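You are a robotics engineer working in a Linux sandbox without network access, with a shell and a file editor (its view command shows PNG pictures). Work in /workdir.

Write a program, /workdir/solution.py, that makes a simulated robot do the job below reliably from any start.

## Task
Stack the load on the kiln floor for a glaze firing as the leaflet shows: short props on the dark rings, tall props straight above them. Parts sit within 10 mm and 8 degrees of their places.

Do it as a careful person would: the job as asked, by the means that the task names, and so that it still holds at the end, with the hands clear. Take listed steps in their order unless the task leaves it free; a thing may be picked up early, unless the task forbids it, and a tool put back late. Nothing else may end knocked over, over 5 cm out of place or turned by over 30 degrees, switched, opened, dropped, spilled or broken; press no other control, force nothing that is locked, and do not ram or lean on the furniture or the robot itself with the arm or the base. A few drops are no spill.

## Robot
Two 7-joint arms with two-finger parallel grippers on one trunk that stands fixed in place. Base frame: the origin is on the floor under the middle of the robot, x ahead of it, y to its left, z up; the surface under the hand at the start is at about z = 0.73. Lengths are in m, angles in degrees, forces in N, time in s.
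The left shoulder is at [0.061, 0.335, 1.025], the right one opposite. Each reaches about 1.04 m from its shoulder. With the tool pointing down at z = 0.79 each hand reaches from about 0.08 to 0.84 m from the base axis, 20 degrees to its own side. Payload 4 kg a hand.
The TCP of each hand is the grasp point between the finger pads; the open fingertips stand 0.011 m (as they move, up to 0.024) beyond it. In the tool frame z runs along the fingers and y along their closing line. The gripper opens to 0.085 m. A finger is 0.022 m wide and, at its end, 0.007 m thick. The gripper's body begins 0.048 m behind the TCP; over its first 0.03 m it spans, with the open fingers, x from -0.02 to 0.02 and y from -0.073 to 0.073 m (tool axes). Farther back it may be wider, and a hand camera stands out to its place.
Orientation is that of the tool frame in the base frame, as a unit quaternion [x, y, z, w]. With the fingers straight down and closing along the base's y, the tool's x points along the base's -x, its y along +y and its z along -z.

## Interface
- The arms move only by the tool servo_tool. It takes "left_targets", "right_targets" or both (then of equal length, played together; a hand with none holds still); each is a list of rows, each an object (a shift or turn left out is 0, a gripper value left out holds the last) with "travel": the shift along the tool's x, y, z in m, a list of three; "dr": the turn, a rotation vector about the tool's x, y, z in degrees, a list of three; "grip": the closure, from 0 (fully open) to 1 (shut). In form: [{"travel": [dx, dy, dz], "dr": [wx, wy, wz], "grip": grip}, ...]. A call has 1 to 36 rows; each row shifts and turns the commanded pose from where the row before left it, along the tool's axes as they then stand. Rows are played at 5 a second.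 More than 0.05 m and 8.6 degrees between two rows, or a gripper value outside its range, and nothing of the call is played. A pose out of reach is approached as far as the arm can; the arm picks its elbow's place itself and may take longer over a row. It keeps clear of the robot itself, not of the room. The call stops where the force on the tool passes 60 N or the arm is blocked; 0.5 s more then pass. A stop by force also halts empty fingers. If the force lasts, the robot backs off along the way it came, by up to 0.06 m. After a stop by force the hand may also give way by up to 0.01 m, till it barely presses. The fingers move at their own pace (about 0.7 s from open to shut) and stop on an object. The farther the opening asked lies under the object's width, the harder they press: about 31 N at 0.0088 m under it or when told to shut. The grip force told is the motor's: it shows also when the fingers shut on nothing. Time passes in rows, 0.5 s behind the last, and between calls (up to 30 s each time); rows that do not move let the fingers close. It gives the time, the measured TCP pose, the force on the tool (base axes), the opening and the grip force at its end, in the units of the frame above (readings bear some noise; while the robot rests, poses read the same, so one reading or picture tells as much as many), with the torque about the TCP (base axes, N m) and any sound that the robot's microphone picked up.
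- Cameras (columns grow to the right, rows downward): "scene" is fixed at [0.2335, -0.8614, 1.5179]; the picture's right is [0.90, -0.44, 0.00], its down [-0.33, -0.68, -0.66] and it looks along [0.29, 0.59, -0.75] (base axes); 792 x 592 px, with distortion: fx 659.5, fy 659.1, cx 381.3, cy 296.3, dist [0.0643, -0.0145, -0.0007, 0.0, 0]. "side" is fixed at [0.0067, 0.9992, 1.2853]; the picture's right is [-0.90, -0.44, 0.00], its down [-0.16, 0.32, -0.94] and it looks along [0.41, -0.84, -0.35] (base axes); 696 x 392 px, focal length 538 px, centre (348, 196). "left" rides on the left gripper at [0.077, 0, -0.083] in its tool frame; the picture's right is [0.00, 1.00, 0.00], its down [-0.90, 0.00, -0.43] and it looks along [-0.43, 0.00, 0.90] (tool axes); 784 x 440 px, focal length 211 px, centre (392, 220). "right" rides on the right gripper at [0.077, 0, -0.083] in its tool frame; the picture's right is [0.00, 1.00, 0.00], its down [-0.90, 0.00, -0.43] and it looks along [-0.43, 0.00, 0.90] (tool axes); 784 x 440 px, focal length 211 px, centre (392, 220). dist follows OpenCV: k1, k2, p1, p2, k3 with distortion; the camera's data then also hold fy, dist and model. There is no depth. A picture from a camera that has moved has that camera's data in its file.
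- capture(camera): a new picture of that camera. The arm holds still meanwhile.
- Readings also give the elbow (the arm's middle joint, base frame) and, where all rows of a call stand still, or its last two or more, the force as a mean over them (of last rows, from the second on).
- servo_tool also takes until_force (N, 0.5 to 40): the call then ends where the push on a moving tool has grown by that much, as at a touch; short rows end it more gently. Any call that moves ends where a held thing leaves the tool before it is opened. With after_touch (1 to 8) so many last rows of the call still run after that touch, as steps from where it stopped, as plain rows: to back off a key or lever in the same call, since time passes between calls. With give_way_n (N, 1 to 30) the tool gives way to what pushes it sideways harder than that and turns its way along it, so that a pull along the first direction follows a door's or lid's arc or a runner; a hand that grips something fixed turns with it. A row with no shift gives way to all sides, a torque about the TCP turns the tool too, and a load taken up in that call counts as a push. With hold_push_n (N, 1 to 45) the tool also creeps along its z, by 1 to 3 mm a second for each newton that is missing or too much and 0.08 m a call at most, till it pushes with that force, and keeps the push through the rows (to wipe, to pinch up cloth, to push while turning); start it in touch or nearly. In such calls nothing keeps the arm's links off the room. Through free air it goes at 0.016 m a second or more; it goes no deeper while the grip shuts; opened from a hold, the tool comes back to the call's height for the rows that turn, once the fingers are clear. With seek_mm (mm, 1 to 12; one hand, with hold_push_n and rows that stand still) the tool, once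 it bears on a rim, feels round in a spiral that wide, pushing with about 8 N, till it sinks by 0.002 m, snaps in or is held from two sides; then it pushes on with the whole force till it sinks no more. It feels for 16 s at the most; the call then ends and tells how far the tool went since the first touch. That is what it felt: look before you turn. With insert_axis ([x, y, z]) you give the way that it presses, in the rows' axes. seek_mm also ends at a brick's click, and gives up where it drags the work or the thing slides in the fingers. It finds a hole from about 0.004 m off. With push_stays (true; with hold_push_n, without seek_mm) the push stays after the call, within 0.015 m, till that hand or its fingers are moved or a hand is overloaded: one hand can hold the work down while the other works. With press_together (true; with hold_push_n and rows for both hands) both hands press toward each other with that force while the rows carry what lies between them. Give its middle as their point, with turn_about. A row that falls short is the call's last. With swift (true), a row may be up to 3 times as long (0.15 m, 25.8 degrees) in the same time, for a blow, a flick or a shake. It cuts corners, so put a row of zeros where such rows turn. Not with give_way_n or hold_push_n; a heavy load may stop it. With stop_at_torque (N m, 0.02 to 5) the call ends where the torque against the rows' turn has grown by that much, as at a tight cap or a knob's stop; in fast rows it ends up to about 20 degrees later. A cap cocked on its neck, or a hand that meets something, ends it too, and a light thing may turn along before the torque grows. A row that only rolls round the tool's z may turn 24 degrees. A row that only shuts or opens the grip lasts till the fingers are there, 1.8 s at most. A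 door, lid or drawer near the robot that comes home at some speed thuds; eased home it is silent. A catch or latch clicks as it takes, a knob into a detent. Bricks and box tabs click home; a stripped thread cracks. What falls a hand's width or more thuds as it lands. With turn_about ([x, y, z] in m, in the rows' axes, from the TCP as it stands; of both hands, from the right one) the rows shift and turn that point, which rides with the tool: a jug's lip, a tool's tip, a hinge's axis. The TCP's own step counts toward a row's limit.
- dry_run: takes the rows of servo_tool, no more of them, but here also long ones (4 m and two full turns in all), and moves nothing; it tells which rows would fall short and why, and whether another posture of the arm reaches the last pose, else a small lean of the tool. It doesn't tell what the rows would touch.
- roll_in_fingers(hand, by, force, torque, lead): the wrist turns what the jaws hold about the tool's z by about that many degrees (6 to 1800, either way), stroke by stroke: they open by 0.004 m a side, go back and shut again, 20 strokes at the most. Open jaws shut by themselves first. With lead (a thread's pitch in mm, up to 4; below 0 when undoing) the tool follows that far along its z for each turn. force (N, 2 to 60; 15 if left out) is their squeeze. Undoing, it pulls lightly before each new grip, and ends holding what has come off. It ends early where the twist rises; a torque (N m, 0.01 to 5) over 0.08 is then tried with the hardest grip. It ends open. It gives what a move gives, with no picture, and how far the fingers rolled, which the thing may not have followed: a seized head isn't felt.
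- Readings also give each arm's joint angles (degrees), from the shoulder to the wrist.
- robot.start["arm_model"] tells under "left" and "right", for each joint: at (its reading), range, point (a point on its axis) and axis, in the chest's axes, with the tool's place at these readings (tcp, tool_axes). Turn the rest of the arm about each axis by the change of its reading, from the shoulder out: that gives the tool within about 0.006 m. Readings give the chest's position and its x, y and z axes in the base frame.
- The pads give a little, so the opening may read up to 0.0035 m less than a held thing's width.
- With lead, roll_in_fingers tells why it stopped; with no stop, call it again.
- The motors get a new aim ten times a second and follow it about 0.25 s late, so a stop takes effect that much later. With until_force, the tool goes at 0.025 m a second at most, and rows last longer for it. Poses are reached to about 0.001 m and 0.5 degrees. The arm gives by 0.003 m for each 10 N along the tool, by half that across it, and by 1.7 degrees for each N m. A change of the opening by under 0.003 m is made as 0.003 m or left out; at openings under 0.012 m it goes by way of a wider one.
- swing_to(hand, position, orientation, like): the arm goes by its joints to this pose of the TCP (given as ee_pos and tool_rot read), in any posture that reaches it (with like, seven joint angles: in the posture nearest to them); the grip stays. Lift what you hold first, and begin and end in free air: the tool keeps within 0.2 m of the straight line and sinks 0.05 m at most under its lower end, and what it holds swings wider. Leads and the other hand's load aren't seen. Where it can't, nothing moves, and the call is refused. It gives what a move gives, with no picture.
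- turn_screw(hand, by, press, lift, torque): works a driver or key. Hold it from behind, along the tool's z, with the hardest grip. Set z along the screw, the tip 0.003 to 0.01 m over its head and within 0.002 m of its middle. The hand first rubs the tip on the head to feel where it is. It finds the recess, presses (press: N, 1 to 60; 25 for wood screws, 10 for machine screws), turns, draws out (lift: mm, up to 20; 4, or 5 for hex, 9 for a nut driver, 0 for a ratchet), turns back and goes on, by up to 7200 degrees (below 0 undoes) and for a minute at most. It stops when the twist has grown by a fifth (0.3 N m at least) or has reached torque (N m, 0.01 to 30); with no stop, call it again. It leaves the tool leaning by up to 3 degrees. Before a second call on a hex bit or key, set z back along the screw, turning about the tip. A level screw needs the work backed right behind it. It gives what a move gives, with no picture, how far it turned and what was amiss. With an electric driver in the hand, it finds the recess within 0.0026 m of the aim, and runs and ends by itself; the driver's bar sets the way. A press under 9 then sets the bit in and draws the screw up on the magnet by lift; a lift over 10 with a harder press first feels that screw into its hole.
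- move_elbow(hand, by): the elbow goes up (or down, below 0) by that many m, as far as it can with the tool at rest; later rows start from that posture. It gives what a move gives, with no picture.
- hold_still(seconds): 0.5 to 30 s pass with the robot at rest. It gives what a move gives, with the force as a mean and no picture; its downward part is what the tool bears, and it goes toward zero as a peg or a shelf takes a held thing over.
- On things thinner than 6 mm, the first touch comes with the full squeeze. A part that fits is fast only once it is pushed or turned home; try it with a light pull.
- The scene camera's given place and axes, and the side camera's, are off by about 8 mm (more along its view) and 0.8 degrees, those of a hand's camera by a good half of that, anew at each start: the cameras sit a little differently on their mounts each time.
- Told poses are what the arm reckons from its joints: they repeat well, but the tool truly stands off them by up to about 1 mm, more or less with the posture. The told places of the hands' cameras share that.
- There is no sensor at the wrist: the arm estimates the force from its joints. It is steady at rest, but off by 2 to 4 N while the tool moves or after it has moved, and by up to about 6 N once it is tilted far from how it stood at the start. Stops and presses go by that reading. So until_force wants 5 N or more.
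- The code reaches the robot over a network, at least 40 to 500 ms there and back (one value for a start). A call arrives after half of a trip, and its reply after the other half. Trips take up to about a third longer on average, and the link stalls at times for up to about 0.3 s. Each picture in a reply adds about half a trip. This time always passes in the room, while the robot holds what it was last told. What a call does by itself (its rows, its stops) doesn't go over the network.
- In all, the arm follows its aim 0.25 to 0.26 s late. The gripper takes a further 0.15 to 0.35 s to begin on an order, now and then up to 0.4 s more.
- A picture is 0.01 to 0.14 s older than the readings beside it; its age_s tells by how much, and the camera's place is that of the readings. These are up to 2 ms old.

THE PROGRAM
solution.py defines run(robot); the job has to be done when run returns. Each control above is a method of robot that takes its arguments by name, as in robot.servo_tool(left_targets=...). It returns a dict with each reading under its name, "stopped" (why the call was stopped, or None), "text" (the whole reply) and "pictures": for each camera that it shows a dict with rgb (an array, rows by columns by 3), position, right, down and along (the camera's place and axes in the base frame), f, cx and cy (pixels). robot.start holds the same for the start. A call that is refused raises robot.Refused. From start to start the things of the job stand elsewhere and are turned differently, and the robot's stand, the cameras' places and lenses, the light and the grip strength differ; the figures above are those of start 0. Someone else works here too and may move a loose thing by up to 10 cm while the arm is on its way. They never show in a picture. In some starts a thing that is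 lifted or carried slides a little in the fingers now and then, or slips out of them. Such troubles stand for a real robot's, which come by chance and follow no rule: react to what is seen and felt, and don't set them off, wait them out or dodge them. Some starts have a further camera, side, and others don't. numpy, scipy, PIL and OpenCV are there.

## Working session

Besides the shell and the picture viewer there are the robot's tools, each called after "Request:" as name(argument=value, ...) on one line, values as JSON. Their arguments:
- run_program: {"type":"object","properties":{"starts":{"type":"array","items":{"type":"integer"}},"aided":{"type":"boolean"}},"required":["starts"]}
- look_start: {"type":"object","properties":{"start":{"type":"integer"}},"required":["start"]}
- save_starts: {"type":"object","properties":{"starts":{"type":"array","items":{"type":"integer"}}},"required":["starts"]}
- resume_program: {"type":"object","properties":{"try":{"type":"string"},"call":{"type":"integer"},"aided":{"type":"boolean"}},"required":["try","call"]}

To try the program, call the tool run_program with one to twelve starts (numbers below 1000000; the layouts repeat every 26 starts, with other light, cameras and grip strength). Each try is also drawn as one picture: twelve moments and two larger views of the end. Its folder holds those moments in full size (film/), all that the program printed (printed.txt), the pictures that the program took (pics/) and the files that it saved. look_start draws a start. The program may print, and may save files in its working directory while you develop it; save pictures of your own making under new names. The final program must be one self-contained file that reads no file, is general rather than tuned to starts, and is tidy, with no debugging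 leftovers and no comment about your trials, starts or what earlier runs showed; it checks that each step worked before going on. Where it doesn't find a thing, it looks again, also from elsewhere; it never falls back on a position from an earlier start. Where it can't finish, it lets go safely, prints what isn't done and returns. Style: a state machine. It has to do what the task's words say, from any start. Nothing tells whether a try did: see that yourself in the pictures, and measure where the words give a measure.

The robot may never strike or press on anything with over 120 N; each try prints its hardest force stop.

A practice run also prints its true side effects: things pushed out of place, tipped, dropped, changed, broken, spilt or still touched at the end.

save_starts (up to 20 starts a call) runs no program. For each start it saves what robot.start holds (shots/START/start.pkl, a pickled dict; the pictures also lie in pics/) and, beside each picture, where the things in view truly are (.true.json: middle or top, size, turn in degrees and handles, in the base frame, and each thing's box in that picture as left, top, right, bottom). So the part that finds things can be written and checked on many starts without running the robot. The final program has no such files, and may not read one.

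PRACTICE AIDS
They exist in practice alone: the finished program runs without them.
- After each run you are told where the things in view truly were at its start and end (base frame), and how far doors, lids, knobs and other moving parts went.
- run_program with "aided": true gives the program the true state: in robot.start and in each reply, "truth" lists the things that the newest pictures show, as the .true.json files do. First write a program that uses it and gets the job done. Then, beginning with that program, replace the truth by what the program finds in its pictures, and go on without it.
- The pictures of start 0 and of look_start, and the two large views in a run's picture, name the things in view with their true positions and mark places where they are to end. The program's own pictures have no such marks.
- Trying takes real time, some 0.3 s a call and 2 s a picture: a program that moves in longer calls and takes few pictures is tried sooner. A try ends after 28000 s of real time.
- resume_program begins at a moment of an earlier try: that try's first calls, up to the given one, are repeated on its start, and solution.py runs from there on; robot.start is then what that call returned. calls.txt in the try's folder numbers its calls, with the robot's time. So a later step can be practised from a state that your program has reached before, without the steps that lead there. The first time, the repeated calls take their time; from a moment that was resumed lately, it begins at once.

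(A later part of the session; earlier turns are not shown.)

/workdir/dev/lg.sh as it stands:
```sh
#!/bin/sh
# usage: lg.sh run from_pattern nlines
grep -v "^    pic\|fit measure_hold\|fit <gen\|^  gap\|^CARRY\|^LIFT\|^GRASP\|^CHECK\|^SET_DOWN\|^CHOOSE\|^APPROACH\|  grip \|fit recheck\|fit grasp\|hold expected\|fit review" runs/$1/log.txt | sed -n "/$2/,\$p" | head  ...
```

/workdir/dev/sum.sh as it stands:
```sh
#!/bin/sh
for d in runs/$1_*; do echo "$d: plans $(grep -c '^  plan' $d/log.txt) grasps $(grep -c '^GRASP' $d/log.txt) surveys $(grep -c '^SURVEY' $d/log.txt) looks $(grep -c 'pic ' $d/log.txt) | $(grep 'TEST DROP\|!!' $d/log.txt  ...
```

```bash
cd /workdir; cat src/10_geom.py src/20_shapes.py
```

```text
"""Stacks a kiln load for a glaze firing, as the leaflet shows.

The hand cameras are calibrated on the kiln floor, and every part is found by fitting its outline
to pictures from several sides. A state machine then takes the leaflet's steps in their order.
Lengths are in metres and angles in degrees, but for the tables of sizes, which are in millimetres.
"""
import contextlib
import functools
import itertools
from collections import Counter
from dataclasses import dataclass
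from enum import Enum, auto

import cv2
import numpy as np
from scipy.spatial import cKDTree
from scipy.spatial.transform import Rotation

MM = 1e-3
UP = np.array([0.0, 0.0, 1.0])
FLAT = np.array([1.0, 1.0, 0.0])
HAND_DOWN = np.diag([-1.0, 1.0, -1.0])
CAMERA_IN_TOOL = np.array([0.0769, 0.0, -0.083])
FULL_GAP = 0.085
AROUND = np.arange(0.0, 360, 15)


# ---------------------------------------------------------------------------------------------
# Geometry
# ---------------------------------------------------------------------------------------------

def dot(a, b):
    return np.einsum("...i,...i->...", a, b)


def length(v):
    return np.sqrt(dot(v, v))


def unit(v):
    return v / np.maximum(length(v), 1e-12)[..., None]


def turn(vector):
    """Rotation matrix of a rotation vector in degrees."""
    return Rotation.from_rotvec(vector, degrees=True).as_matrix()


def turn_vector(R):
    return Rotation.from_matrix(R).as_rotvec(degrees=True)


def spin(yaw):
    return turn(np.multiply.outer(yaw, UP))


def angle(a, b):
    return np.degrees(np.arctan2(length(np.cross(a, b)), dot(a, b)))


def angle_about(a, b, axis):
    return np.degrees(np.arctan2(dot(np.cross(a, b), axis), dot(a, b)))


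def tipping(a, b):
    """Rotation vector of the least turn that takes direction a to b."""
    return unit(np.cross(a, b)) * angle(a, b)[..., None]


def heading(v):
    return np.degrees(np.arctan2(v[..., 1], v[..., 0]))


def wrap(a, period=360.0):
    return (a + period / 2) % period - period / 2


def stairs(start, end):
    """Even steps of 35 mm at the most, to an end."""
    return np.linspace(start, end, int(abs(end - start) / 0.035) + 2)[1:]


def tool_axes(yaw, lean=(0.0, 0.0, 0.0)):
    """The tool pointing down, turned about the vertical, then leant by a rotation vector."""
    return turn(lean) @ spin(yaw) @ HAND_DOWN


class Pose:
    """A rigid pose, or an array of them."""

    def __init__(self, p, R=np.eye(3)):
        p, R = np.asarray(p, float), np.asarray(R, float)
        count = np.broadcast_shapes(p.shape[:-1], R.shape[:-2])
        self.p, self.R = np.broadcast_to(p, count + (3,)), np.broadcast_to(R, count + (3, 3))

    def __matmul__(self, other):
        return Pose(self.p + dot(self.R, other.p[..., None, :]), self.R @ other.R)

    def __getitem__(self, index):
        return Pose(self.p[index], self.R[index])

    def __len__(self):
        return len(self.p)

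    def __bool__(self):
        return True

    @staticmethod
    def join(poses):
        return Pose(np.concatenate([q.p.reshape(-1, 3) for q in poses]),
                    np.concatenate([q.R.reshape(-1, 3, 3) for q in poses]))

    @property
    def axis(self):
        return self.R[..., 2]

    def inverse(self):
        back = np.swapaxes(self.R, -1, -2)
        return Pose(-dot(back, self.p[..., None, :]), back)

    def outer(self, points):
        """Own coordinates to base coordinates."""
        return points @ np.swapaxes(self.R, -1, -2) + self.p[..., None, :]

    def inner(self, points):
        return (points - self.p[..., None, :]) @ self.R

    def shifted(self, by):
        return Pose(self.p + by, self.R)

    def raised(self, by):
        return self.shifted(np.multiply.outer(by, UP))

    def spun(self, yaw):
        return self @ Pose(np.zeros(3), spin(yaw))

    def twist_to(self, other):
        """The angle between two orientations."""
        return np.degrees(np.arccos(np.clip(((self.R * other.R).sum((-1, -2)) - 1) / 2, -1, 1)))


# ---------------------------------------------------------------------------------------------
# Shapes. Each has its origin in the middle of its foot and its z upward.
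# ---------------------------------------------------------------------------------------------

def marks(points, tangents, first, second, crease):
    """Points on an edge, with its direction, the normals of its two faces, and how well it shows
    where both faces are in view. A crease of 1 is a mark on the first face, and is seen only with it."""
    return np.concatenate(np.broadcast_arrays(points * MM, tangents, first, second, [crease] * 3), -1).reshape(-1, 5, 3)


def circle(radius, middle, first, second, crease, count=None):
    """A level circle; its faces' normals are given as (outward, upward)."""
    count = count or max(10, round(1.2 * radius))
    out = spin(np.arange(count) * 360 / count)[..., 0]
    return marks(out * radius + middle, np.cross(UP, out), out * first[0] + UP * first[1],
                 out * second[0] + UP * second[1], crease)


def rim(corners, top, sides, crease, spacing):
    """The edges round a flat face; sides gives the normals of the faces that meet it."""
    found = []
    for a, b, side in zip(corners, np.roll(corners, -1, 0), sides):
        count = max(2, round(length(b - a) / spacing))
        found.append(marks(a + np.outer((np.arange(count) + 0.5) / count, b - a), unit(b - a), top, side, crease))
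    return np.concatenate(found)


def rectangle(middle, wide, deep, spacing, crease=1.0, facing=1, outward=1):
    corners = middle + np.array([[-1, -1, 0], [1, -1, 0], [1, 1, 0], [-1, 1, 0]]) * [wide / 2, deep / 2, 0]
    return rim(corners, UP * facing, spin([-90, 0, 90, 180])[..., 0] * outward, crease, spacing)


def cone(middle, radius, top_radius, height):
    """The edges of a blunt three-sided cone, with a corner toward -y."""
    out = spin([-90, 30, 150])[..., 0]
    foot, runs = middle + radius * out, UP * height - (radius - top_radius) * out
    faces = unit(np.cross(np.roll(foot, -1, 0) - foot, runs))
    along = np.array([[0.1], [0.3], [0.55], [0.85]])
    edges = [marks(foot[i] + along * runs[i], unit(runs[i]), faces[i - 1], faces[i], 0.0) for i in range(3)]
    return np.concatenate(edges + [rim(foot, UP, faces, 0.9, radius / 1.6)])


@dataclass
class Pinch:
    """How a part is held: at a height on its axis, with the fingertips a depth beyond that, and
    across a width in each of some directions (none for a round part)."""
    height: float
    depth: float
    widths: tuple
    directions: tuple = ()


class Shape:
    """What all shapes have. A colour is a hue in degrees, its tolerance, and a range of saturation;
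    the shape has it up to some height. The seat is the height of the foot of what stands on it."""
    period = 0
    reversible = False

    def __init__(self, name, colour, edges, hull, pinch):
        self.name, self.colour, self.edges, self.hull, self.pinch = name, colour, edges, hull * MM, pinch
        self.height = self.coloured = self.seat = self.hull[:, 2].max()
        self.middle = UP * self.height / 2
        self.radius = length(self.hull - self.middle).max()

    def outline(self, eye):
        """Points, tangents and weights of the edges that show from an eye, in own coordinates."""
        points, tangents, first, second, crease = np.swapaxes(self.edges, 0, 1)
        sight = unit(eye - points)
        one, other = np.clip(dot(sight, first) / 0.3, 0, 1), np.clip(dot(sight, second) / 0.3, 0, 1)
        weights = np.where(crease[:, 0] == 1, one, ((one > 0) ^ (other > 0)) + np.minimum(one, other) * crease[:, 0])
        weights = weights * np.sqrt(1 - np.minimum(dot(sight, tangents) ** 2, 1))
        return np.broadcast_to(points, one.shape + (3,)), np.broadcast_to(tangents, one.shape + (3,)), weights


class Turned(Shape):
    """A round part, from its outer profile as (radius, height) and the radius of its mouth."""
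    CELL, SPAN = 0.25, 100

    def __init__(self, name, colour, profile, mouth, pinch, reversible=False):
        profile = np.array(profile, float)
        closed = np.vstack([[0, 0], profile, [0, profile[-1, 1]]])
        runs = np.diff(closed, axis=0)
        normals = unit(runs[:, ::-1] * [1, -1])
        edges, walls = [], []
        for (r, z), below, above in zip(profile, normals, normals[1:]):
            bend = np.degrees(np.arctan2(below[0] * above[1] - below[1] * above[0], dot(below, above)))
            if bend > 0:
                edges.append(circle(r, UP * z, below, above, 0.5 * (bend > 60)))
        if mouth:
            edges.append(circle(mouth, UP * profile[-1, 1], (0, 1), (-1, 0), 1.0))
        if mouth and reversible:
            edges.append(circle(mouth, UP * 0, (0, -1), (-1, 0), 1.0))
        for start, run, normal in zip(closed, runs, normals):
            count = round(abs(run[1]) / 5.3)
            walls += [np.r_[(start + run * (i + 0.5) / count) * MM, normal] for i in range(count)]
        hull = np.concatenate([circle(r, UP * z, (0, 1), (0, 1), 0.0, 16)[:, 0] for r, z in profile]) / MM
        super().__init__(name, colour, np.concatenate(edges), hull, pinch)
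        self.walls, self.reversible = np.repeat(walls, 2, 0), reversible
        section = np.zeros(np.int32(np.array([2, 1]) * self.SPAN / self.CELL), np.uint8)
        cv2.fillPoly(section, [np.int32((closed + [0, self.SPAN]) / self.CELL)], 1)
        outside, inside = (cv2.distanceTransform(m, cv2.DIST_L2, cv2.DIST_MASK_PRECISE) for m in (1 - section, section))
        self.table = (outside - inside) * self.CELL * MM

    def outline(self, eye):
        r, z, outward, upward = self.walls.T
        cosine = (r - upward * (eye[..., 2] - z) / outward) / np.maximum(length(eye[..., :2]), 1e-9)
        a = np.arctan2(eye[..., 1], eye[..., 0]) + np.arccos(np.clip(cosine, -1, 1)) * (-1) ** np.arange(len(r))
        out = np.stack([np.cos(a), np.sin(a), 0 * a], -1)
        limbs = (out * r[:, None] + np.outer(z, UP), np.outer(outward, UP) - out * upward[:, None],
                 (np.abs(cosine) < 0.95) * np.sqrt(np.maximum(1 - cosine ** 2, 0)))
        return [np.concatenate(pair, a.ndim - 1) for pair in zip(super().outline(eye), limbs)]

    def distance(self, points):
        """Signed distance from the surface."""
        at = np.stack([points[..., 2] / MM + self.SPAN, length(points[..., :2]) / MM], -1) / self.CELL
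        cell = np.clip(at, 0, np.array(self.table.shape) - 1).astype(int)
        return self.table[cell[..., 0], cell[..., 1]] + np.maximum(length(at - cell) - 2, 0) * self.CELL * MM


class Blocks(Shape):
    """A part made of boxes, less some holes, each as (middle, size). It looks the same after a
    turn by its period."""

    def __init__(self, name, colour, boxes, edges, period, holes=(), pinch=None, hull_steps=3):
        steps = np.linspace(-0.5, 0.5, hull_steps)
        signs = np.array(list(itertools.product(steps, steps, (-0.5, 0.5))))
        hull = np.concatenate([middle + signs * size for middle, size in boxes])
        super().__init__(name, colour, np.concatenate(edges), hull, pinch)
        self.boxes, self.holes, self.period = np.array(boxes) * MM, np.array(holes) * MM, period

    def distance(self, points):
        def box(middle, size):
            beyond = np.abs(points - middle) - size / 2
            return length(np.maximum(beyond, 0)) + np.minimum(beyond.max(-1), 0)
        return np.max([np.min([box(*b) for b in self.boxes], 0)] + [-box(*h) for h in self.holes], 0)


PROP_SPOTS = ((-66, -47), (66, -47), (0, 47))
FRONT_SPOT, LEFT_SPOT, RIGHT_SPOT = (0, -42), (-58, 28), (58, 28)
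RINGS = np.concatenate([circle(13, (*spot, 45), (0, 1), (0, 1), 1.0, 20) for spot in PROP_SPOTS])

TABLE = Blocks("table", None, [((0, 0, -20), (4000, 4000, 40))], [rectangle(UP * 0, 4000, 4000, 4000)], 90)
BOARD = Blocks("board", None, [((0, 0, 4.5), (328, 800, 9))], [rectangle(UP * 9, 328, 800, 25)], 180)
LEAFLET = Blocks("leaflet", None, [((0, 0, 6), (300, 420, 12))], [rectangle(UP * 12, 300, 420, 15)], 180)
FLOOR = Blocks("kiln floor", (44, 14, 0.1, 0.55), [((0, 0, 22.5), (220, 180, 45)), ((0, -97, 24), (60, 14, 24))],
               [rectangle(UP * 45, 215, 175, 14), RINGS], 360)
BATT = Blocks("batt", (40, 180, 0.0, 0.4), [((0, 0, 4.5), (170, 130, 9))],
              [rectangle(UP * 9, 170, 130, 12)] + [rectangle((u, 0, 9), 24, 34, 9, outward=-1) for u in (-23, 23)], 180,
              holes=[((u, 0, 4.5), (24, 34, 90)) for u in (-23, 23)], pinch=Pinch(4.5, 10, (22, 22), (0, 180)), hull_steps=11)
BATTENS = Blocks("battens", None, [((u, 0, 4), (12, 119, 8)) for u in (-59.5, 59.5)],
                 [rectangle((u, 0, 8), 12, 119, 12) for u in (-59.5, 59.5)], 180)
CONE_PACK = Blocks("cone pack", (17, 4.5, 0.58, 0.85), [((0, 0, 6), (43, 19, 12))] + [((u, 0, 23.5), (1, 1, 23)) for u in (-13, 0, 13)],
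                   [rectangle(UP * 11, 42.8, 19.4, 5, 0.3), rectangle(UP * 1.5, 42.8, 19.4, 5, 0.3, facing=-1)]
                   + [cone((u, 0, 12.3), 4.6, 1.6, 22.7) for u in (-13.1, 0, 13.1)],
                   360, pinch=Pinch(8, 5, (44, 44), (0, 180)))
CONE_PACK.coloured = 0.012
TAN = (33, 5, 0.47, 0.78)
BLUE = (215, 25, 0.09, 0.7)
SHORT_PROP = Turned("short prop", TAN, [(12.8, 0), (12.9, 42)], 4.4, Pinch(28, 14, (26,)), reversible=True)
TALL_PROP = Turned("tall prop", TAN, [(12.8, 0), (12.9, 62)], 4.4, Pinch(44, 14, (26,)), reversible=True)
DISH = Turned("salt dish", (8, 7, 0.33, 0.68), [(16, 0), (20.5, 7), (22, 25.8)], 18.1, Pinch(20, 10, (44,)))
EGG_CUP = Turned("egg cup", (42, 6, 0.6, 0.92), [(16.2, 0), (16, 4.3), (11.5, 10.3), (19.8, 23.4), (20.1, 41.8)], 16, Pinch(35, 10, (40,)))
TUMBLER = Turned("tumbler", (92, 28, 0.2, 0.6), [(16.2, 0), (17.9, 3.6), (20.1, 49.8)], 16, Pinch(40, 14, (39,)))
CUP = Turned("cup", (25, 5, 0.66, 0.95), [(15, 0), (20.8, 8.7), (22.1, 34)], 18, Pinch(28, 14, (44,)))
DISC = Turned("disc", (22, 5, 0.6, 0.82), [(24, 0), (24.7, 9.9)], 0, Pinch(7, 4.6, (50,)), reversible=True)
JAR = Turned("jar", BLUE, [(19.2, 0), (23.8, 7.8), (24, 33.2), (20.3, 41.8)], 17.2, Pinch(28, 14, (48,)))
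JAR.seat = 0.035
LID = Turned("lid", BLUE, [(13.6, 0), (16, 7), (23, 7), (23.2, 9.5), (7.5, 13.8), (7.6, 27.3)], 0, Pinch(23, 6, (15,)))
VASE = Turned("vase", (315, 32, 0.15, 0.5), [(15, 0), (20.4, 18), (20.4, 23), (11, 47), (12.2, 64)], 8.6, Pinch(58, 11, (24,)))


@dataclass(eq=False)
class Thing:
    shape: Shape
    pose: Pose

    @property
    def middle(self):
        return self.pose.p + self.pose.R @ self.shape.middle

    @property
    def top(self):
        return self.pose.outer(self.shape.hull)[:, 2].max()

    @property
    def tilt(self):
        return angle(self.pose.axis, UP)

    def distance(self, points):
        return self.shape.distance(self.pose.inner(points))

    def reversed(self):
        """Its pose with the other end for its foot."""
        return self.pose @ Pose(2 * self.shape.middle, turn([180, 0, 0]))


def fingertip(gap):
    """How far beyond the TCP the fingertips stand at an opening."""
    return np.sqrt(0.0575 ** 2 - (gap / 2 - 0.0055) ** 2) - 0.033


def hand_parts(gap):
    """The hand at an opening, as groups of spheres (x, y, z, radius) in the tool frame."""
    def bar(xs, a, b, count):
        return np.array([(x, *q) for x in xs for q in np.linspace(a, b, count)]) * MM
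    y, z = gap / MM / 2, fingertip(gap) / MM
    wide, narrow = (-9, -3, 3, 9), (-7, 7)
    finger = [np.vstack([bar(wide, (y + 2, z - 2, 2), (y + 2, z - 36, 2), 7), bar(wide, (y + 5, z - 2, 2), (y + 5, z - 6, 2), 2),
                         bar(wide, (y + 11, z - 10, 2), (y + 11, z - 36, 2), 5)]),
              np.vstack([bar(narrow, (y + 9, z - 44, 8), (y + 25, z - 51, 8), 3), bar(narrow, (y + 32, z - 58, 9), (63, -90, 9), 5)]),
              bar((-12, 0, 12), (y + 8, z - 50, 8), (13, -80, 8), 5)]
    body = [bar((-10, 10), (-20, -65, 17), (20, -65, 17), 3), bar((0,), (-18, -92, 34), (18, -92, 34), 2),
            bar((0,), (0, -125, 50), (0, -320, 56), 7), bar((-42,), (-8, -98, 20), (8, -98, 20), 2),
            bar((58, 83), (0, -99, 26), (0, -99, 26), 1), bar((62,), (-28, -155, 32), (28, -155, 32), 3)]
    return finger + [part * [1, -1, 1, 1] for part in finger] + body
```

```bash
cd /workdir; cat src/30_vision.py src/35_scene.py
```

```text
# ---------------------------------------------------------------------------------------------
# Seeing
# ---------------------------------------------------------------------------------------------

def lookup(image, columns, rows, method=cv2.INTER_LINEAR):
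    """The image at pixels that come as two tables; zero outside it."""
    (top, bottom), (left, right) = (np.clip([at.min() - 2, at.max() + 4], [0, 1], [size - 1, size]).astype(int)
                                    for at, size in zip((rows, columns), image.shape))
    return cv2.remap(np.float32(image[top:bottom, left:right]), columns - np.float32(left), rows - np.float32(top), method)


def sample(image, pixels, method=cv2.INTER_LINEAR):
    """The image at any array of pixels."""
    flat = np.float32(pixels.reshape(-1, 2))
    columns, rows = (np.resize(at, (len(at) // 256 + 1, 256)) for at in flat.T)
    found = lookup(image, columns, rows, method).reshape((-1,) + image.shape[2:])
    return found[:len(flat)].reshape(pixels.shape[:-1] + image.shape[2:])


def doubled(v):
    """Cosine and sine of twice a direction's angle, so that opposite directions are the same."""
    x, y = v[..., 0], v[..., 1]
    return np.stack([x * x - y * y, 2 * x * y], -1) / np.maximum(x * x + y * y, 1e-18)[..., None]


def colour_match(hsv, colour):
    """From 0 to 1."""
    hsv, (hue, tolerance, least, most) = np.float32(hsv), colour
    off = np.abs(wrap(hsv[..., 0] - hue)) / tolerance
    return np.clip(np.minimum(2.5 - 1.5 * off, 1 + np.minimum(hsv[..., 1] - least, most - hsv[..., 1]) / 0.06), 0, 1)


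class View:
    """A picture from a hand's camera, with its edges and colours worked out. The tensor holds the
    edges' doubled direction and their power, in units of the faintest edge that counts."""

    def __init__(self, arm, picture):
        self.arm, self.tool, self.gap = arm, arm.pose, arm.gap
        axes = np.transpose([picture["right"], picture["down"], picture["along"]])
        self.told = Pose(picture["position"], Rotation.from_matrix(axes).as_matrix())
        self.f, self.centre = picture["f"], np.array([picture["cx"], picture["cy"]]) - 0.5
        image = cv2.GaussianBlur(picture["rgb"].astype(np.float32), (0, 0), 0.8)
        grey, hsv = image.mean(-1), cv2.cvtColor(cv2.GaussianBlur(image, (0, 0), 1.0), cv2.COLOR_RGB2HSV)[..., :2]
        light = cv2.GaussianBlur(grey, (0, 0), 3)[..., None] + 30
        gx, gy = (cv2.Sobel(image, -1, *order, scale=1 / 8) / light for order in ((1, 0), (0, 1)))
        power = dot(gx, gx) + dot(gy, gy)
        self.faint = max(0.012, 2 * float(np.sqrt(np.median(power))))
        tensor = np.dstack([dot(gx, gx) - dot(gy, gy), 2 * dot(gx, gy)])
        field = cv2.GaussianBlur(tensor / (power[..., None] + (1.5 * self.faint) ** 2), (0, 0), 1.0)
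        busy = cv2.blur(length(field), (51, 51)) - length(cv2.blur(field, (51, 51)))
        self.grey, self.hsv, self.busy, self.tensor = map(np.float16, (grey, hsv, busy, tensor / self.faint ** 2))
        self.mount()
        self.open = self.past_fingers()
        self.field = np.float16(np.dstack([field * self.open[..., None], self.open]))

    def mount(self):
        """Takes over the arm's calibration."""
        self.camera = self.told.shifted(self.arm.offset) @ Pose(self.arm.mount[:3], turn(self.arm.mount[3:]))

    def past_fingers(self):
        """A mask of the pixels that the fingers leave open."""
        mask = np.ones(self.grey.shape, np.uint8)
        round_about = spin(np.arange(0, 360, 45))[:, :2, 0]
        for spheres in hand_parts(self.gap)[:7]:
            pixels, depth = self.project(self.tool.outer(spheres[:, :3]))
            ring = pixels[:, None] + round_about * (self.f * spheres[:, 3] / depth + 2)[:, None, None]
            cv2.fillConvexPoly(mask, cv2.convexHull(np.int32(ring.reshape(-1, 2))), 0)
        mask[[0, 1, -2, -1]] = mask[:, [0, 1, -2, -1]] = 0
        return mask

    def project(self, points):
        local = self.camera.inner(points.reshape(-1, 3)).reshape(points.shape)
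        depth = np.maximum(local[..., 2], 0.005)
        return local[..., :2] / depth[..., None] * self.f + self.centre, depth

    def slant(self, point):
        return angle(point - self.camera.p, self.camera.axis)

    def sees(self, points):
        return sample(self.open, self.project(points)[0], cv2.INTER_NEAREST) > 0

    def across(self, points, tangents, steps):
        """Pixels at these steps across each edge, and how fast a shift of its point moves it that way."""
        pixels, depth = self.project(points)
        side = unit(np.cross(points - self.camera.p, tangents))
        normal = (side @ self.camera.R)[:, :2]
        gain = side * (self.f / depth / np.maximum(length(normal), 0.1))[:, None]
        return pixels[:, None] + steps[:, None] * unit(normal)[:, None], normal, gain

    def edges(self, points, tangents, width, dark_lines=False):
        """For each point: its gain, the pixels to the likeliest edge within a width, and how sure that is."""
        steps = np.arange(-width - 1, width + 1.1, 0.5)
        pixels, normal, gain = self.across(points, tangents, steps)
        if dark_lines:
            apart = 2 * unit(normal)[:, None]
            a, b, c = (sample(self.grey, pixels + k * apart, cv2.INTER_CUBIC) for k in (-1, 0, 1))
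            response = np.maximum((a + c) / 2 - b, 0) / (b + 30) / 2 / self.faint
        else:
            response = np.sqrt(np.maximum(dot(sample(self.tensor, pixels, cv2.INTER_CUBIC), doubled(normal)[:, None]), 0))
        before, here, after = response[:, :-2], response[:, 1:-1], response[:, 2:]
        sure = (here >= before) * (here > after) * here ** 2 / (here ** 2 + 1)
        best = np.arange(len(here)), np.argmax(sure * here ** 0.3 * np.exp(-0.5 * (steps[1:-1] / width) ** 2), 1)
        bend = np.maximum(2 * here - before - after, 1e-9)[best]
        return gain, steps[1:-1][best[1]] + 0.25 * np.clip((after - before)[best] / bend, -1, 1), sure[best]

    def unhidden(self, points, things):
        """Whether the camera sees these points past the fingers and these things."""
        seen, ray = self.sees(points), unit(self.camera.p - points)
        middle, sight = points.mean(0), unit(ray.mean(0))
        reach = length(points - middle).max()
        near = [t for t in things if length(np.cross(t.middle - middle, sight)) < t.shape.radius + reach]
        far = np.full(len(points), 0.002)
        for step in np.linspace(0.0015, 0.008, 12) if near else ():
            free = np.min([t.distance(points + ray * far[:, None]) for t in near], 0)
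            seen &= (free > -0.0006) | (far > length(self.camera.p - points))
            far += np.maximum(free, step)
        return seen

    def outline(self, thing, others):
        """The points, tangents and weights of a thing's edges that are in sight, and their share of all."""
        points, tangents, weights = thing.shape.outline(thing.pose.inner(self.camera.p[None]))
        points, tangents, weights = points[weights > 0], tangents[weights > 0], weights[weights > 0]
        seen = self.unhidden(thing.pose.outer(points), [thing] + others) if len(points) else weights > 0
        return points[seen], tangents[seen], weights[seen], weights[seen].sum() / max(weights.sum(), 1)

    def vents(self):
        """Pairs of rays to the middles of two oblong gaps in one plain, pale face."""
        plain = (length(np.float32(self.tensor)) < 4) & (colour_match(self.hsv, BATT.colour) > 0.5)
        contours, tree = cv2.findContours(np.uint8(plain), cv2.RETR_CCOMP, cv2.CHAIN_APPROX_SIMPLE)
        gaps = []
        for index, contour in enumerate(contours):
            middle, sides, _ = cv2.minAreaRect(contour)
            if tree[0, index, 3] >= 0 and cv2.contourArea(contour) > max(120, 0.7 * np.prod(sides)):
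                gaps.append((tree[0, index, 3], np.r_[middle - self.centre, self.f], np.sqrt(np.prod(sides))))
        return [unit(np.array([a, b])) @ self.camera.R.T for (face, a, one), (same, b, other) in itertools.combinations(gaps, 2)
                if face == same and 0.9 * max(one, other) < length(b - a) < 2 * min(one, other)]

    def evidence(self, shape, poses, shifts):
        """For each pose and small shift of it: how much of the outline lies on edges, and how much is in view."""
        points, tangents, weights = shape.outline(poses.inner(self.camera.p[None]))
        keep = np.arange(len(poses))[:, None], np.argsort(-weights, 1)[:, :(weights > 0).sum(1).max()]
        local = self.camera.inverse() @ poses
        points, tangents = local.outer(points[keep]), tangents[keep] @ np.swapaxes(local.R, -1, -2)
        wanted = np.float32(np.dstack([doubled(np.cross(points, tangents)), points[..., 0] * 0]) * weights[keep][..., None])
        x, y, z = (np.float32(points[:, None, :, i]) + np.float32(shifts @ self.camera.R[:, i, None]) for i in range(3))
        zoom = np.float32(self.f) / np.maximum(z, 0.005)
        columns, rows = ((a * zoom + np.float32(c)).reshape(-1, a.shape[-1]) for a, c in zip((x, y), self.centre))
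        found = lookup(self.field, columns, rows).reshape(x.shape + (3,))
        return np.einsum("pski,pki->ps", found, wanted, optimize=True), np.einsum("psk,pk->ps", found[..., 2], weights[keep])


@dataclass
class Sighting:
    """A thing as fitted to pictures: how well edges and colour bear it out, how many whole
    outlines' worth of it was in sight, and how many edge points that makes."""
    thing: Thing
    edges: float = 0.0
    colour: float = 0.0
    shown: float = 0.0
    points: float = 0.0

    @property
    def quality(self):
        return self.edges * min(1.0, 0.3 + self.colour)


def motions(shift, tilt, axes=np.eye(3)):
    """How far a fit may move a thing: rows of a shift in mm and a turn in degrees, on these axes."""
    return np.kron(np.eye(2), axes.T) * np.r_[np.multiply(shift, MM), tilt][:, None]


FREE = motions((15, 15, 8), (20, 20, 20))
SLIDING = motions((15, 15, 0), (0, 0, 15))


def fit(thing, views, others, loose=FREE, widths=(5, 3, 2, 1.5)):
    """Moves a thing, as far as it is loose, till its outline lies on the edges in the views."""
    shape, middle, moved, now = thing.shape, thing.middle, np.zeros(len(loose)), thing
    if not shape.period:
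        loose = np.c_[loose[:, :3], loose[:, 3:] - np.outer(loose[:, 3:] @ thing.pose.axis, thing.pose.axis)]
    for index, width in enumerate(widths):
        if index % 2 == 0:
            outlines = [(view, *view.outline(now, others)) for view in views]
            outlines = [o for o in outlines if o[4] > 0.15]
        if not outlines:
            return Sighting(thing)
        found = [view.edges(now.pose.outer(points), tangents @ now.pose.R.T, width) for view, points, tangents, *_ in outlines]
        gains, offs, sure = map(np.concatenate, zip(*found))
        points, weights = (np.concatenate([o[i] for o in outlines]) for i in (1, 3))
        slopes = np.c_[gains, np.radians(np.cross(now.pose.outer(points) - now.middle, gains))] @ loose.T
        trust = sure * weights
        step = np.zeros(len(loose))
        for scale in np.linspace(width, max(width / 3, 0.6), 4):
            weighted = slopes.T * (trust / (1 + ((offs - slopes @ step) / scale) ** 2)) / max(1.0, width / 2) ** 2
            step = np.linalg.solve(weighted @ slopes + np.eye(len(loose)), weighted @ offs - moved)
        moved += step
        shift, twist = np.split(moved @ loose, 2)
        R = turn(twist) @ thing.pose.R
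        now = Thing(shape, Pose(middle + shift - R @ shape.middle, R))
    matched = trust * np.exp(-0.5 * (offs - slopes @ step) ** 2)
    edges = matched.sum() / (weights.sum() + 3)
    if len(outlines) > 1:
        # An outline has to match in every direction, which one along a mere straight edge doesn't.
        some, every = ((unit(gains).T * share) @ unit(gains) + np.eye(3) for share in (matched, weights))
        edges = min(edges, 1.35 * np.linalg.eigvals(np.linalg.solve(every, some)).real.min())
    colour = 1.0
    if shape.colour:
        matches = []
        for view, points, *_ in outlines:
            inside = 0.8 * points[points[:, 2] <= shape.coloured] + 0.1 * shape.coloured * UP
            matches.extend(colour_match(sample(view.hsv, view.project(now.pose.outer(inside))[0], cv2.INTER_NEAREST), shape.colour))
        colour = sum(matches) / max(len(matches), 1)
    return Sighting(now, edges, colour, sum(o[4] for o in outlines), weights.sum())


def evidence(shape, poses, shifts, views):
    """How well the outline lies on the edges in these views, for each pose (rows) and shift (columns)."""
    scores = []
    for some in np.array_split(shifts, len(shifts) * len(poses) // 4000 + 1):
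        found, shown = np.sum([view.evidence(shape, poses, some) for view in views], 0)
        scores.append(found / (shown + 10))
    return np.hstack(scores)


def grid(middle, reach, step):
    """Level points round a middle, as far as a reach in x and y."""
    x, y = np.meshgrid(*(np.arange(-far, far + step / 2, step) for far in reach))
    return middle + np.c_[x.ravel(), y.ravel(), 0 * x.ravel()]


def best_fit(shape, places, turns, views, others, loose=FREE):
    """Searches all of these places and turns for a single thing."""
    scores = evidence(shape, Pose(places.mean(0), turns), places - places.mean(0), views)
    best = np.unravel_index(np.argsort(-scores.ravel())[:8], scores.shape)
    return max((fit(Thing(shape, Pose(places[j], turns[i])), views, others, loose, (8, 5, 3, 2, 1.5)) for i, j in zip(*best)),
               key=lambda sighting: sighting.quality)


def calibrate(floor, views):
    """Finds the floor and a camera's place on its mount together. Returns the misfit in pixels."""
    arm, prior = views[0].arm, np.array([0.05, 0.05, 0.05, 20] + [0.008] * 3 + [0.8] * 3) ** -2.0
    for width in (40, 28, 20, 14, 10, 7, 6, 4, 3, 2, 2):
        edges = RINGS if width < 7 else FLOOR.edges
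        points, tangents = floor.pose.outer(edges[:, 0]), edges[:, 1] @ floor.pose.R.T
        slopes, offs, trust = [], [], []
        for view in views:
            gain, off, sure = view.edges(points, tangents, width, dark_lines=width < 7)
            slopes.append(np.c_[gain, np.radians(np.cross(points - floor.pose.p, gain))[:, 2],
                                -gain @ view.told.R, -np.radians(np.cross(points - view.camera.p, gain)) @ view.told.R])
            offs.append(off)
            trust.append(sure * view.sees(points))
        slopes, offs, trust = map(np.concatenate, (slopes, offs, trust))
        step = np.zeros(len(prior))
        for scale in np.linspace(width, max(width / 4, 0.4), 5):
            weighted = slopes.T * (trust / (1 + ((offs - slopes @ step) / scale) ** 2)) / width ** 2
            step = np.linalg.solve(weighted @ slopes + np.diag(prior), weighted @ offs - prior * np.r_[np.zeros(4), arm.mount])
        floor.pose = Pose(floor.pose.p + step[:3], spin(step[3]) @ floor.pose.R)
        arm.mount = arm.mount + step[4:]
        for view in views:
            view.mount()
    return np.median(np.abs(offs)[trust > 0]) if trust.any() else np.inf


# ---------------------------------------------------------------------------------------------
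# The things on the table
# ---------------------------------------------------------------------------------------------

CLOTH_COLOUR = (9, 8, 0.55, 1.0)
VENT_SPACING = 0.046
AMPLE_ROOM = 0.03
SEEN, CLEARLY_SEEN = 0.42, 0.55


def attitudes(shape):
    """Ways in which a part may have come to rest."""
    around = spin(AROUND)
    if shape.period:
        return np.concatenate([around @ turn([roll, 0, 0]) for roll in (0, 90, -90)])
    if shape.reversible:
        return np.concatenate([around[:1], around[:12] @ turn([0, 90, 0])])
    return np.concatenate([around[::every] @ turn([0, tilt, 0])
                           for tilt, every in ((0, 24), (28, 2), (90, 1), (145, 2), (180, 24))])


def nearest_views(point, views, count):
    around = point + 0.015 * spin(np.arange(0, 360, 90))[..., 0]
    return sorted((view for view in views if view.sees(around).sum() > 2),
                  key=lambda view: length(view.camera.p - point) * max(1, view.slant(point) / 45) ** 3)[:count]


def overlap(a, b):
    """How deep two things lie in each other."""
    if length(a.middle - b.middle) > a.shape.radius + b.shape.radius:
        return 0.0
    return -min(q.distance(p.pose.outer(np.vstack([p.shape.hull, p.shape.middle]))).min() for p, q in ((a, b), (b, a)))


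def clash(a, b):
    """Whether two things can't both be where they seem."""
    return overlap(a, b) > 0.007 or (a.shape is b.shape and length(a.middle - b.middle) < a.shape.radius / 2)


class Scene:
    """Where everything was last seen."""

    def __init__(self, floor):
        self.floor, self.table = floor, Thing(TABLE, Pose(floor.pose.p - UP * BOARD.height))
        self.board, self.fixed, self.parts = None, [self.table, floor], []
        self.clutter, self.hunches = np.zeros((0, 3)), []

    def things(self, *without):
        return [thing for thing in self.fixed + self.parts if thing not in without]

    def possible(self, thing, *without):
        """Whether a thing can be where it seems, without lying in another."""
        return not any(clash(thing, other) for other in self.things(*without))

    def ground(self, points, without=()):
        """The height of the highest top, level or nearly, over or under each point."""
        heights = np.full(points.shape[:-1], self.table.pose.p[2])
        low, high = points.reshape(-1, 3).min(0), points.reshape(-1, 3).max(0)
        for thing in self.things(self.table, *without):
            beside = length(np.maximum(low - thing.middle, thing.middle - high).clip(0) * FLAT)
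            if thing.tilt < 10 and beside < thing.shape.radius:
                axis = thing.pose.axis
                top = (dot(thing.pose.p - points * FLAT, axis) + thing.shape.seat) / axis[2]
                over = thing.distance(points * FLAT + np.multiply.outer(top - 0.002, UP)) < 0
                heights = np.where(over, np.maximum(heights, top), heights)
        return heights

    def fall(self, shape, poses, without=()):
        """How far the part would sink from each of these poses."""
        hull = poses.outer(shape.hull)
        drawn_in = hull + 0.15 * (poses.outer(shape.middle[None]) - hull)
        return (hull[..., 2] - self.ground(drawn_in, without)).min(-1)

    def over(self, thing):
        """The parts that reach into a thing or lie over it."""
        column = [Thing(thing.shape, thing.pose.raised(height)) for height in np.arange(0.005, 0.2, 0.005)]
        return [other for other in self.parts if other is not thing and other.middle[2] > thing.pose.outer(thing.shape.hull)[:, 2].min()
                and max(overlap(raised, other) for raised in column) > 0.002]

    def room(self, poses, spheres, things):
        """The least room, up to a limit, that these things and the clutter leave round spheres that
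        ride on each pose. Fingertips may come closer to level tops, whose height is well known."""
        points = poses.outer(spheres[:, :3])
        count, points = points.shape[:-1], points.reshape(-1, 3)
        radii = np.broadcast_to(spheres[:, 3], count).ravel()
        rooms, reach = np.full(len(points), AMPLE_ROOM), radii + AMPLE_ROOM

        def near(corners):
            low, high = corners.min(0), corners.max(0)
            some = np.flatnonzero(points[:, 2] - reach < high[2])
            for i in (1, 0):
                some = some[np.abs(points[some, i] - (low[i] + high[i]) / 2) < (high[i] - low[i]) / 2 + reach[some]]
            return some

        for thing in things:
            some = near(thing.pose.outer(thing.shape.hull))
            if len(some):
                scale = np.where((radii[some] < 0.003) & (thing.shape in (TABLE, BOARD, FLOOR, BATT)), 5, 1)
                rooms[some] = np.minimum(rooms[some], scale * (thing.distance(points[some]) - radii[some]))
        if len(self.clutter):
            some = near(self.clutter)
            apart = cKDTree(self.clutter).query(points[some], distance_upper_bound=reach.max())[0]
            rooms[some] = np.minimum(rooms[some], apart - radii[some])
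        return rooms.reshape(count).min(-1)

    def find_fixtures(self, views):
        """Finds the board, the leaflet and heaps of cloth. Returns whether the first two were found."""
        middle = self.table.pose.p
        places = grid(middle, (0.1, 0.08), 0.007)
        board = best_fit(BOARD, places, spin(np.arange(-3.0, 4, 1.5)), views, [self.floor], SLIDING)
        places = grid(middle + [0.25, 0, 0.13], (0.09, 0.17), 0.009)
        leaflet = best_fit(LEAFLET, places, spin(np.arange(-15.0, 16, 3)) @ turn([0, -60, 0]), views, [])
        if min(board.quality, leaflet.quality) < 0.45:
            return False
        self.board = board.thing
        self.fixed += [board.thing, leaflet.thing]
        cells = grid(middle, (0.45, 0.8), 0.012)
        cells = cells[self.board.distance(cells) > 0.02] + np.outer(np.arange(0.012, 0.14, 0.012), UP)[:, None]
        seen = np.array([view.sees(cells) for view in views])
        red = [colour_match(sample(view.hsv, view.project(cells)[0], cv2.INTER_NEAREST), CLOTH_COLOUR) for view in views]
        cells = cells[np.logical_and.accumulate((seen.sum(0) > 1) & ((seen * red).sum(0) > 0.7 * seen.sum(0)))]
        self.clutter = cells[cKDTree(cells).query_ball_point(cells, 0.05, return_length=True) > 45]
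        return True

    def batt_sightings(self, views, places):
        """Fits of batts over these places, at any height and tilt, each begun from two vents in one view."""
        found, rolls = [], turn(np.outer(np.arange(-48, 49, 6), [1, 0, 0]))
        for view in views:
            for a, b in view.vents():
                b = np.outer(1 + length(b - a) * np.tan(np.radians(np.arange(-60, 61, 6))), b)
                middles = view.camera.p + (a + b) / 2 * VENT_SPACING / length(b - a)[:, None]
                turns = (turn(tipping((b - a) * FLAT, b - a)) @ spin(heading(b - a)))[:, None] @ rolls
                poses = Pose.join([Pose(middles[:, None] - turns[..., 2] * BATT.height, turns)])
                for pose in poses[np.argsort(-evidence(BATT, poses, np.zeros((1, 3)), [view])[:, 0])[:2]]:
                    guess = fit(Thing(BATT, pose), [view], self.things(), FREE, (8, 5, 3, 2))
                    if guess.quality > 0.35 and length((places - guess.thing.middle) * FLAT).min() < 0.03:
                        found.append(fit(guess.thing, nearest_views(guess.thing.middle, views, 5), self.things(), FREE, (8, 5, 3, 2, 1.5)))
        return found

    def likely_places(self, shape, views, places):
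        """Those of the places where the pictures have the shape's colour and edges in several directions."""
        inside = places + UP * min(shape.height / 2, 0.013)
        votes, weights = np.zeros((2, len(places)))
        for view in views:
            pixels = view.project(inside)[0]
            weight = sample(view.open, pixels, cv2.INTER_NEAREST) / length(places - view.camera.p) ** 4
            colour = cv2.blur(colour_match(view.hsv, shape.colour), (15, 15))
            votes += weight * sample(colour, pixels) * np.clip(sample(view.busy, pixels) / 0.06 - 0.3, 0, 1)
            weights += weight
        return places[votes > 0.4 * weights + 1e-9]

    def sightings(self, shape, views, places, count):
        """The best few fits of a shape at these places."""
        places, turns = self.likely_places(shape, views, places), attitudes(shape)
        tiles, poses, scores = np.floor(places[:, :2] / 0.045), [], []
        resting = Pose(-(turns @ shape.middle) * FLAT, turns).raised(-(shape.hull @ turns[:, 2].T).min(0))
        for tile in np.unique(tiles, axis=0):
            here = places[(tiles == tile).all(1)]
            near = nearest_views(here.mean(0), views, 4)
            if near:
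                table = evidence(shape, resting.shifted(here.mean(0)), here - here.mean(0), near)
                i, j = np.nonzero(table > 0.12)
                poses.append(resting[i].shifted(here[j]))
                scores.append(table[i, j])
        if not poses:
            return []
        poses, scores, found = Pose.join(poses), np.concatenate(scores), []
        middles = poses.outer(shape.middle[None])[:, 0]
        while len(found) < count and scores.max(initial=0) > 0.12:
            best = np.argmax(scores)
            apart = length(middles - middles[best])
            alike = np.einsum("nij,ij->n", poses.R, poses.R[best]) > 2.8 if shape.period else angle(poses.axis, poses.axis[best]) < 22
            scores[alike & (apart < 0.014)] = 0
            scores[apart < 0.03] *= 0.8
            near = nearest_views(middles[best], views, 5)
            sighting = fit(Thing(shape, poses[best]), near, self.things())
            sighting.edges *= min(1, 0.35 / min((length(view.camera.p - middles[best]) for view in near), default=1))
            sighting.edges *= np.clip(1.4 - abs(self.fall(shape, sighting.thing.pose)) / 0.008, 0.3, 1)
            found.append(sighting)
        return found

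    def find(self, shapes, views, places, least):
        """Searches for these parts, adds those it finds with some least quality and returns their
        sightings. Keeps the other likely sightings as hunches."""
        shapes, added = list(shapes), []
        if len(self.clutter):
            places = places[cKDTree(self.clutter).query(places * FLAT + UP * (self.table.top + 0.012), distance_upper_bound=0.015)[0] > 0.015]

        def accept(found):
            for sighting in sorted(found, key=lambda s: -s.quality):
                thing = sighting.thing
                if thing.shape in shapes and sighting.quality > least and sighting.shown > 1.2 and self.possible(thing):
                    shapes.remove(thing.shape)
                    self.parts.append(thing)
                    self.settle(thing, views)
                    added.append(sighting)
                elif sighting.quality > 0.25:
                    self.hunches.append(sighting)

        if BATT in shapes:
            accept(self.batt_sightings(views, places))
        places = places * FLAT + np.outer(self.ground(places), UP)
        accept([sighting for shape in set(shapes) - {BATT}
                for sighting in self.sightings(shape, views, places, 4 + 4 * shapes.count(shape))])
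        near = [thing.distance(self.clutter) < 0.02 for thing in self.parts]
        self.clutter = self.clutter[~np.any(near, 0)] if near else self.clutter
        return added

    def hunch(self, shapes, searched):
        """The likeliest place for one of these shapes, away from places searched already, or None."""
        for sighting in sorted(self.hunches, key=lambda s: -s.quality):
            thing = sighting.thing
            if thing.shape in shapes and all(length(thing.middle - point) > 0.06 for point in searched) and self.possible(thing):
                return thing.middle
        return None

    def settle(self, thing, views):
        """Sets a part that looks upright quite level on what is under it, and fits it again, unless
        it clearly leans. A batt that lies a little over the board does so on battens."""
        if thing.shape.reversible and thing.tilt > 120:
            thing.pose = thing.reversed()
        if thing.tilt > (2 if thing.shape is BATT else 25):
            return
        R = turn(tipping(thing.pose.axis, UP)) @ thing.pose.R
        pose = Pose(thing.middle - R @ thing.shape.middle, R)
        under = Thing(BATTENS, pose.raised(self.board.top - pose.p[2]))
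        if (thing.shape is BATT and abs(pose.p[2] - under.top) < 0.004
                and all(length(other.middle - under.middle) > 0.17 for other in self.fixed if other.shape is BATTENS)):
            self.fixed.append(under)
        fall = self.fall(thing.shape, pose, [thing] + [other for other in self.parts if other.middle[2] > thing.top])
        level, leaning = (fit(start, nearest_views(thing.middle, views, 4), self.things(thing), SLIDING, (3, 2, 1.5))
                          for start in (Thing(thing.shape, pose.raised(-fall * (-0.009 < fall < 0.005))), thing))
        if thing.tilt < 6 or level.edges > leaning.edges - 0.1:
            thing.pose = level.thing.pose
```

```bash
cd /workdir; dev/sum.sh 021; dev/lg.sh 021_start65 "TEST DROP batt" 130 190
```

```text
runs/021_start55: plans 26 grasps 26 surveys 1 looks 197 | TEST DROP tall prop [375.6,-115.5,916.8];TEST DROP tall prop [435.7,-129.6,976.9];
runs/021_start59: plans 25 grasps 24 surveys 1 looks 191 | TEST DROP salt dish [465.9,88.2,882.2];TEST DROP tall prop [312.4,-275.1,820.7];
runs/021_start62: plans 29 grasps 25 surveys 1 looks 211 | TEST DROP salt dish [433.7,275.5,797.6];TEST DROP tumbler [530.5,-200.1,833.2];!! Halted stopped in row 4 (right hand): the force on the tool changed by;
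runs/021_start63: plans 26 grasps 24 surveys 1 looks 191 | TEST DROP disc [432.7,-45.2,957.7];TEST DROP disc [473.0,-101.0,838.6];
runs/021_start64: plans 26 grasps 23 surveys 1 looks 192 | TEST DROP tall prop [449.4,-216.7,856.1];TEST DROP tumbler [474.9,-345.7,807.3];!! Halted stopped in row 3 (right hand): the force on the tool changed by;
runs/021_start65: plans 33 grasps 9 surveys 1 looks 186 | TEST DROP batt [474.9,94.5,876.3];!! Stuck too many tries at plans for the batt;
runs/021_start66: plans 28 grasps 26 surveys 1 looks 210 | TEST DROP salt dish [435.1,144.0,853.2];!! Halted the egg cup has turned in the fingers;TEST DROP tumbler [385.4,-66.2,875.9];
runs/021_start67: plans 27 grasps 26 surveys 1 looks 200 | TEST DROP salt dish [585.0,173.1,854.1];TEST DROP tumbler [434.3,-323.8,815.5];
runs/021_start68: plans 30 grasps 24 surveys 1 looks 202 | TEST DROP tumbler [492.7,-76.6,925.8];TEST DROP tumbler [488.6,-62.7,911.1];!! Halted the fingers didn't close on the lid;
runs/021_start69: plans 32 grasps 31 surveys 1 looks 222 | TEST DROP short prop [276.3,251.3,852.5];TEST DROP tall prop [355.2,-165.5,870.7];!! Halted the fingers didn't close on the disc;!! Halted the fingers didn't close on the disc;!! Halted the fingers didn't close on the disc;!! Halted the fingers didn't close on the disc;!! Halted the fingers didn't close on the disc;!! Halted the fingers didn't close on the disc;!! Halted the fingers didn't close on the disc;!! Halted the fingers didn't close on the lid;!! Halted the fingers didn't close on the lid;
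  TEST DROP batt [474.9,94.5,876.3]
  !! Halted test drop
RECOVER t=464 call 213
INSPECT t=467 call 215
INSPECT t=483 call 221
  plan short prop [416.9,105.2,805.4] tilt 0 left  [423.2,115.0,785.9] cost 2.7+0.9 lean 0/0 open 16/24 ease 29/29
INSPECT t=508 call 236
INSPECT t=508 call 236
INSPECT t=524 call 242
  plan salt dish [498.9,106.2,797.3] tilt 0 left VIA [294.4,-12.7,740.9] cost 9.6+0.8 lean 0/0 open 24/24 ease 35/20
INSPECT t=532 call 246
INSPECT t=548 call 252
  plan salt dish [498.9,106.2,797.3] tilt 0 left VIA [294.4,-12.7,740.9] cost 9.8+0.8 lean 0/0 open 24/24 ease 35/20
INSPECT t=556 call 256
INSPECT t=571 call 262
  plan salt dish [498.9,106.2,797.3] tilt 0 left VIA [294.4,-12.7,740.9] cost 9.1+0.8 lean 0/0 open 24/24 ease 35/20
INSPECT t=579 call 266
INSPECT t=594 call 272
  plan salt dish [498.9,106.2,797.3] tilt 0 left VIA [294.4,-12.7,740.9] cost 11.3+0.8 lean 0/0 open 24/24 ease 35/20
INSPECT t=602 call 276
INSPECT t=618 call 282
  plan salt dish [498.9,106.2,797.3] tilt 0 left VIA [294.4,-12.7,740.9] cost 10.4+0.8 lean 0/0 open 24/24 ease 35/20
INSPECT t=626 call 286
INSPECT t=641 call 292
  plan salt dish [498.9,106.2,797.3] tilt 0 left VIA [294.4,-12.7,740.9] cost 13.2+0.8 lean 0/0 open 24/24 ease 35/20
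INSPECT t=649 call 296
INSPECT t=664 call 302
  plan salt dish [498.9,106.2,797.3] tilt 0 left VIA [294.4,-12.7,740.9] cost 10.9+0.8 lean 0/0 open 24/24 ease 35/20
INSPECT t=672 call 306
INSPECT t=687 call 312
  plan salt dish [498.9,106.2,797.3] tilt 0 left VIA [294.4,-12.7,740.9] cost 10.0+0.8 lean 0/0 open 24/24 ease 35/20
INSPECT t=695 call 316
INSPECT t=711 call 322
  plan salt dish [498.9,106.2,797.3] tilt 0 left VIA [294.4,-12.7,740.9] cost 9.7+0.8 lean 0/0 open 24/24 ease 35/20
INSPECT t=718 call 326
INSPECT t=734 call 332
  plan salt dish [498.9,106.2,797.3] tilt 0 left VIA [294.4,-12.7,740.9] cost 10.9+0.8 lean 0/0 open 24/24 ease 35/20
INSPECT t=742 call 336
INSPECT t=757 call 342
  plan salt dish [498.9,106.2,797.3] tilt 0 left VIA [294.4,-12.7,740.9] cost 13.6+0.8 lean 0/0 open 24/24 ease 35/20
INSPECT t=765 call 346
INSPECT t=780 call 352
  plan salt dish [498.9,106.2,797.3] tilt 0 left VIA [294.4,-12.7,740.9] cost 11.2+0.8 lean 0/0 open 24/24 ease 35/20
INSPECT t=788 call 356
INSPECT t=803 call 362
  plan salt dish [498.9,106.2,797.3] tilt 0 left VIA [294.4,-12.7,740.9] cost 8.9+0.8 lean 0/0 open 24/24 ease 35/20
INSPECT t=811 call 366
INSPECT t=826 call 372
  plan salt dish [498.9,106.2,797.3] tilt 0 left VIA [294.4,-12.7,740.9] cost 8.0+0.8 lean 0/0 open 24/24 ease 35/20
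INSPECT t=834 call 376
INSPECT t=849 call 382
  plan salt dish [498.9,106.2,797.3] tilt 0 left VIA [294.4,-12.7,740.9] cost 12.7+0.8 lean 0/0 open 24/24 ease 35/20
INSPECT t=857 call 386
INSPECT t=872 call 392
  plan salt dish [498.9,106.2,797.3] tilt 0 left VIA [294.4,-12.7,740.9] cost 10.2+0.8 lean 0/0 open 24/24 ease 35/20
INSPECT t=880 call 396
INSPECT t=896 call 402
  plan salt dish [498.9,106.2,797.3] tilt 0 left VIA [294.4,-12.7,740.9] cost 10.8+0.8 lean 0/0 open 24/24 ease 35/20
INSPECT t=903 call 406
INSPECT t=918 call 412
  plan salt dish [498.9,106.2,797.3] tilt 0 left VIA [294.4,-12.7,740.9] cost 10.4+0.8 lean 0/0 open 24/24 ease 35/20
INSPECT t=926 call 416
INSPECT t=942 call 422
  plan salt dish [498.9,106.2,797.3] tilt 0 left VIA [294.4,-12.7,740.9] cost 9.4+0.8 lean 0/0 open 24/24 ease 35/20
INSPECT t=949 call 426
INSPECT t=964 call 432
  plan salt dish [498.9,106.2,797.3] tilt 0 left VIA [294.4,-12.7,740.9] cost 8.5+0.8 lean 0/0 open 24/24 ease 35/20
INSPECT t=973 call 436
INSPECT t=988 call 442
  plan salt dish [498.9,106.2,797.3] tilt 0 left VIA [294.4,-12.7,740.9] cost 8.3+0.8 lean 0/0 open 24/24 ease 35/20
INSPECT t=996 call 446
INSPECT t=1011 call 452
  plan salt dish [498.9,106.2,797.3] tilt 0 left VIA [294.4,-12.7,740.9] cost 8.2+0.8 lean 0/0 open 24/24 ease 35/20
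INSPECT t=1019 call 456
INSPECT t=1034 call 462
  plan salt dish [498.9,106.2,797.3] tilt 0 left VIA [294.4,-12.7,740.9] cost 10.4+0.8 lean 0/0 open 24/24 ease 35/20
INSPECT t=1042 call 466
INSPECT t=1057 call 472
  plan salt dish [498.9,106.2,797.3] tilt 0 left VIA [294.4,-12.7,740.9] cost 8.8+0.8 lean 0/0 open 24/24 ease 35/20
INSPECT t=1065 call 476
INSPECT t=1080 call 482
  !! Stuck too many tries at plans for the batt
FINISH t=1080 call 482
END short prop [-0.6,-1.5,0.0] 0.0
END short prop [-0.8,0.6,0.0] 0.0
END short prop [1.2,1.2,0.0] 0.0
END cone pack [0.4,0.3,0.0] 0.0
END salt dish [0.6,0.7,0.0] 0.0
END salt dish [0.0,-0.5,0.0] 0.0
```

```bash
cd /workdir; for s in 62 64; do grep -n -B22 -A6 "Halted force" runs/021_start$s/log.txt | grep -v "    pic" | cut -c1-260 | tail -28; echo ======; done
```

```text
======
======
```

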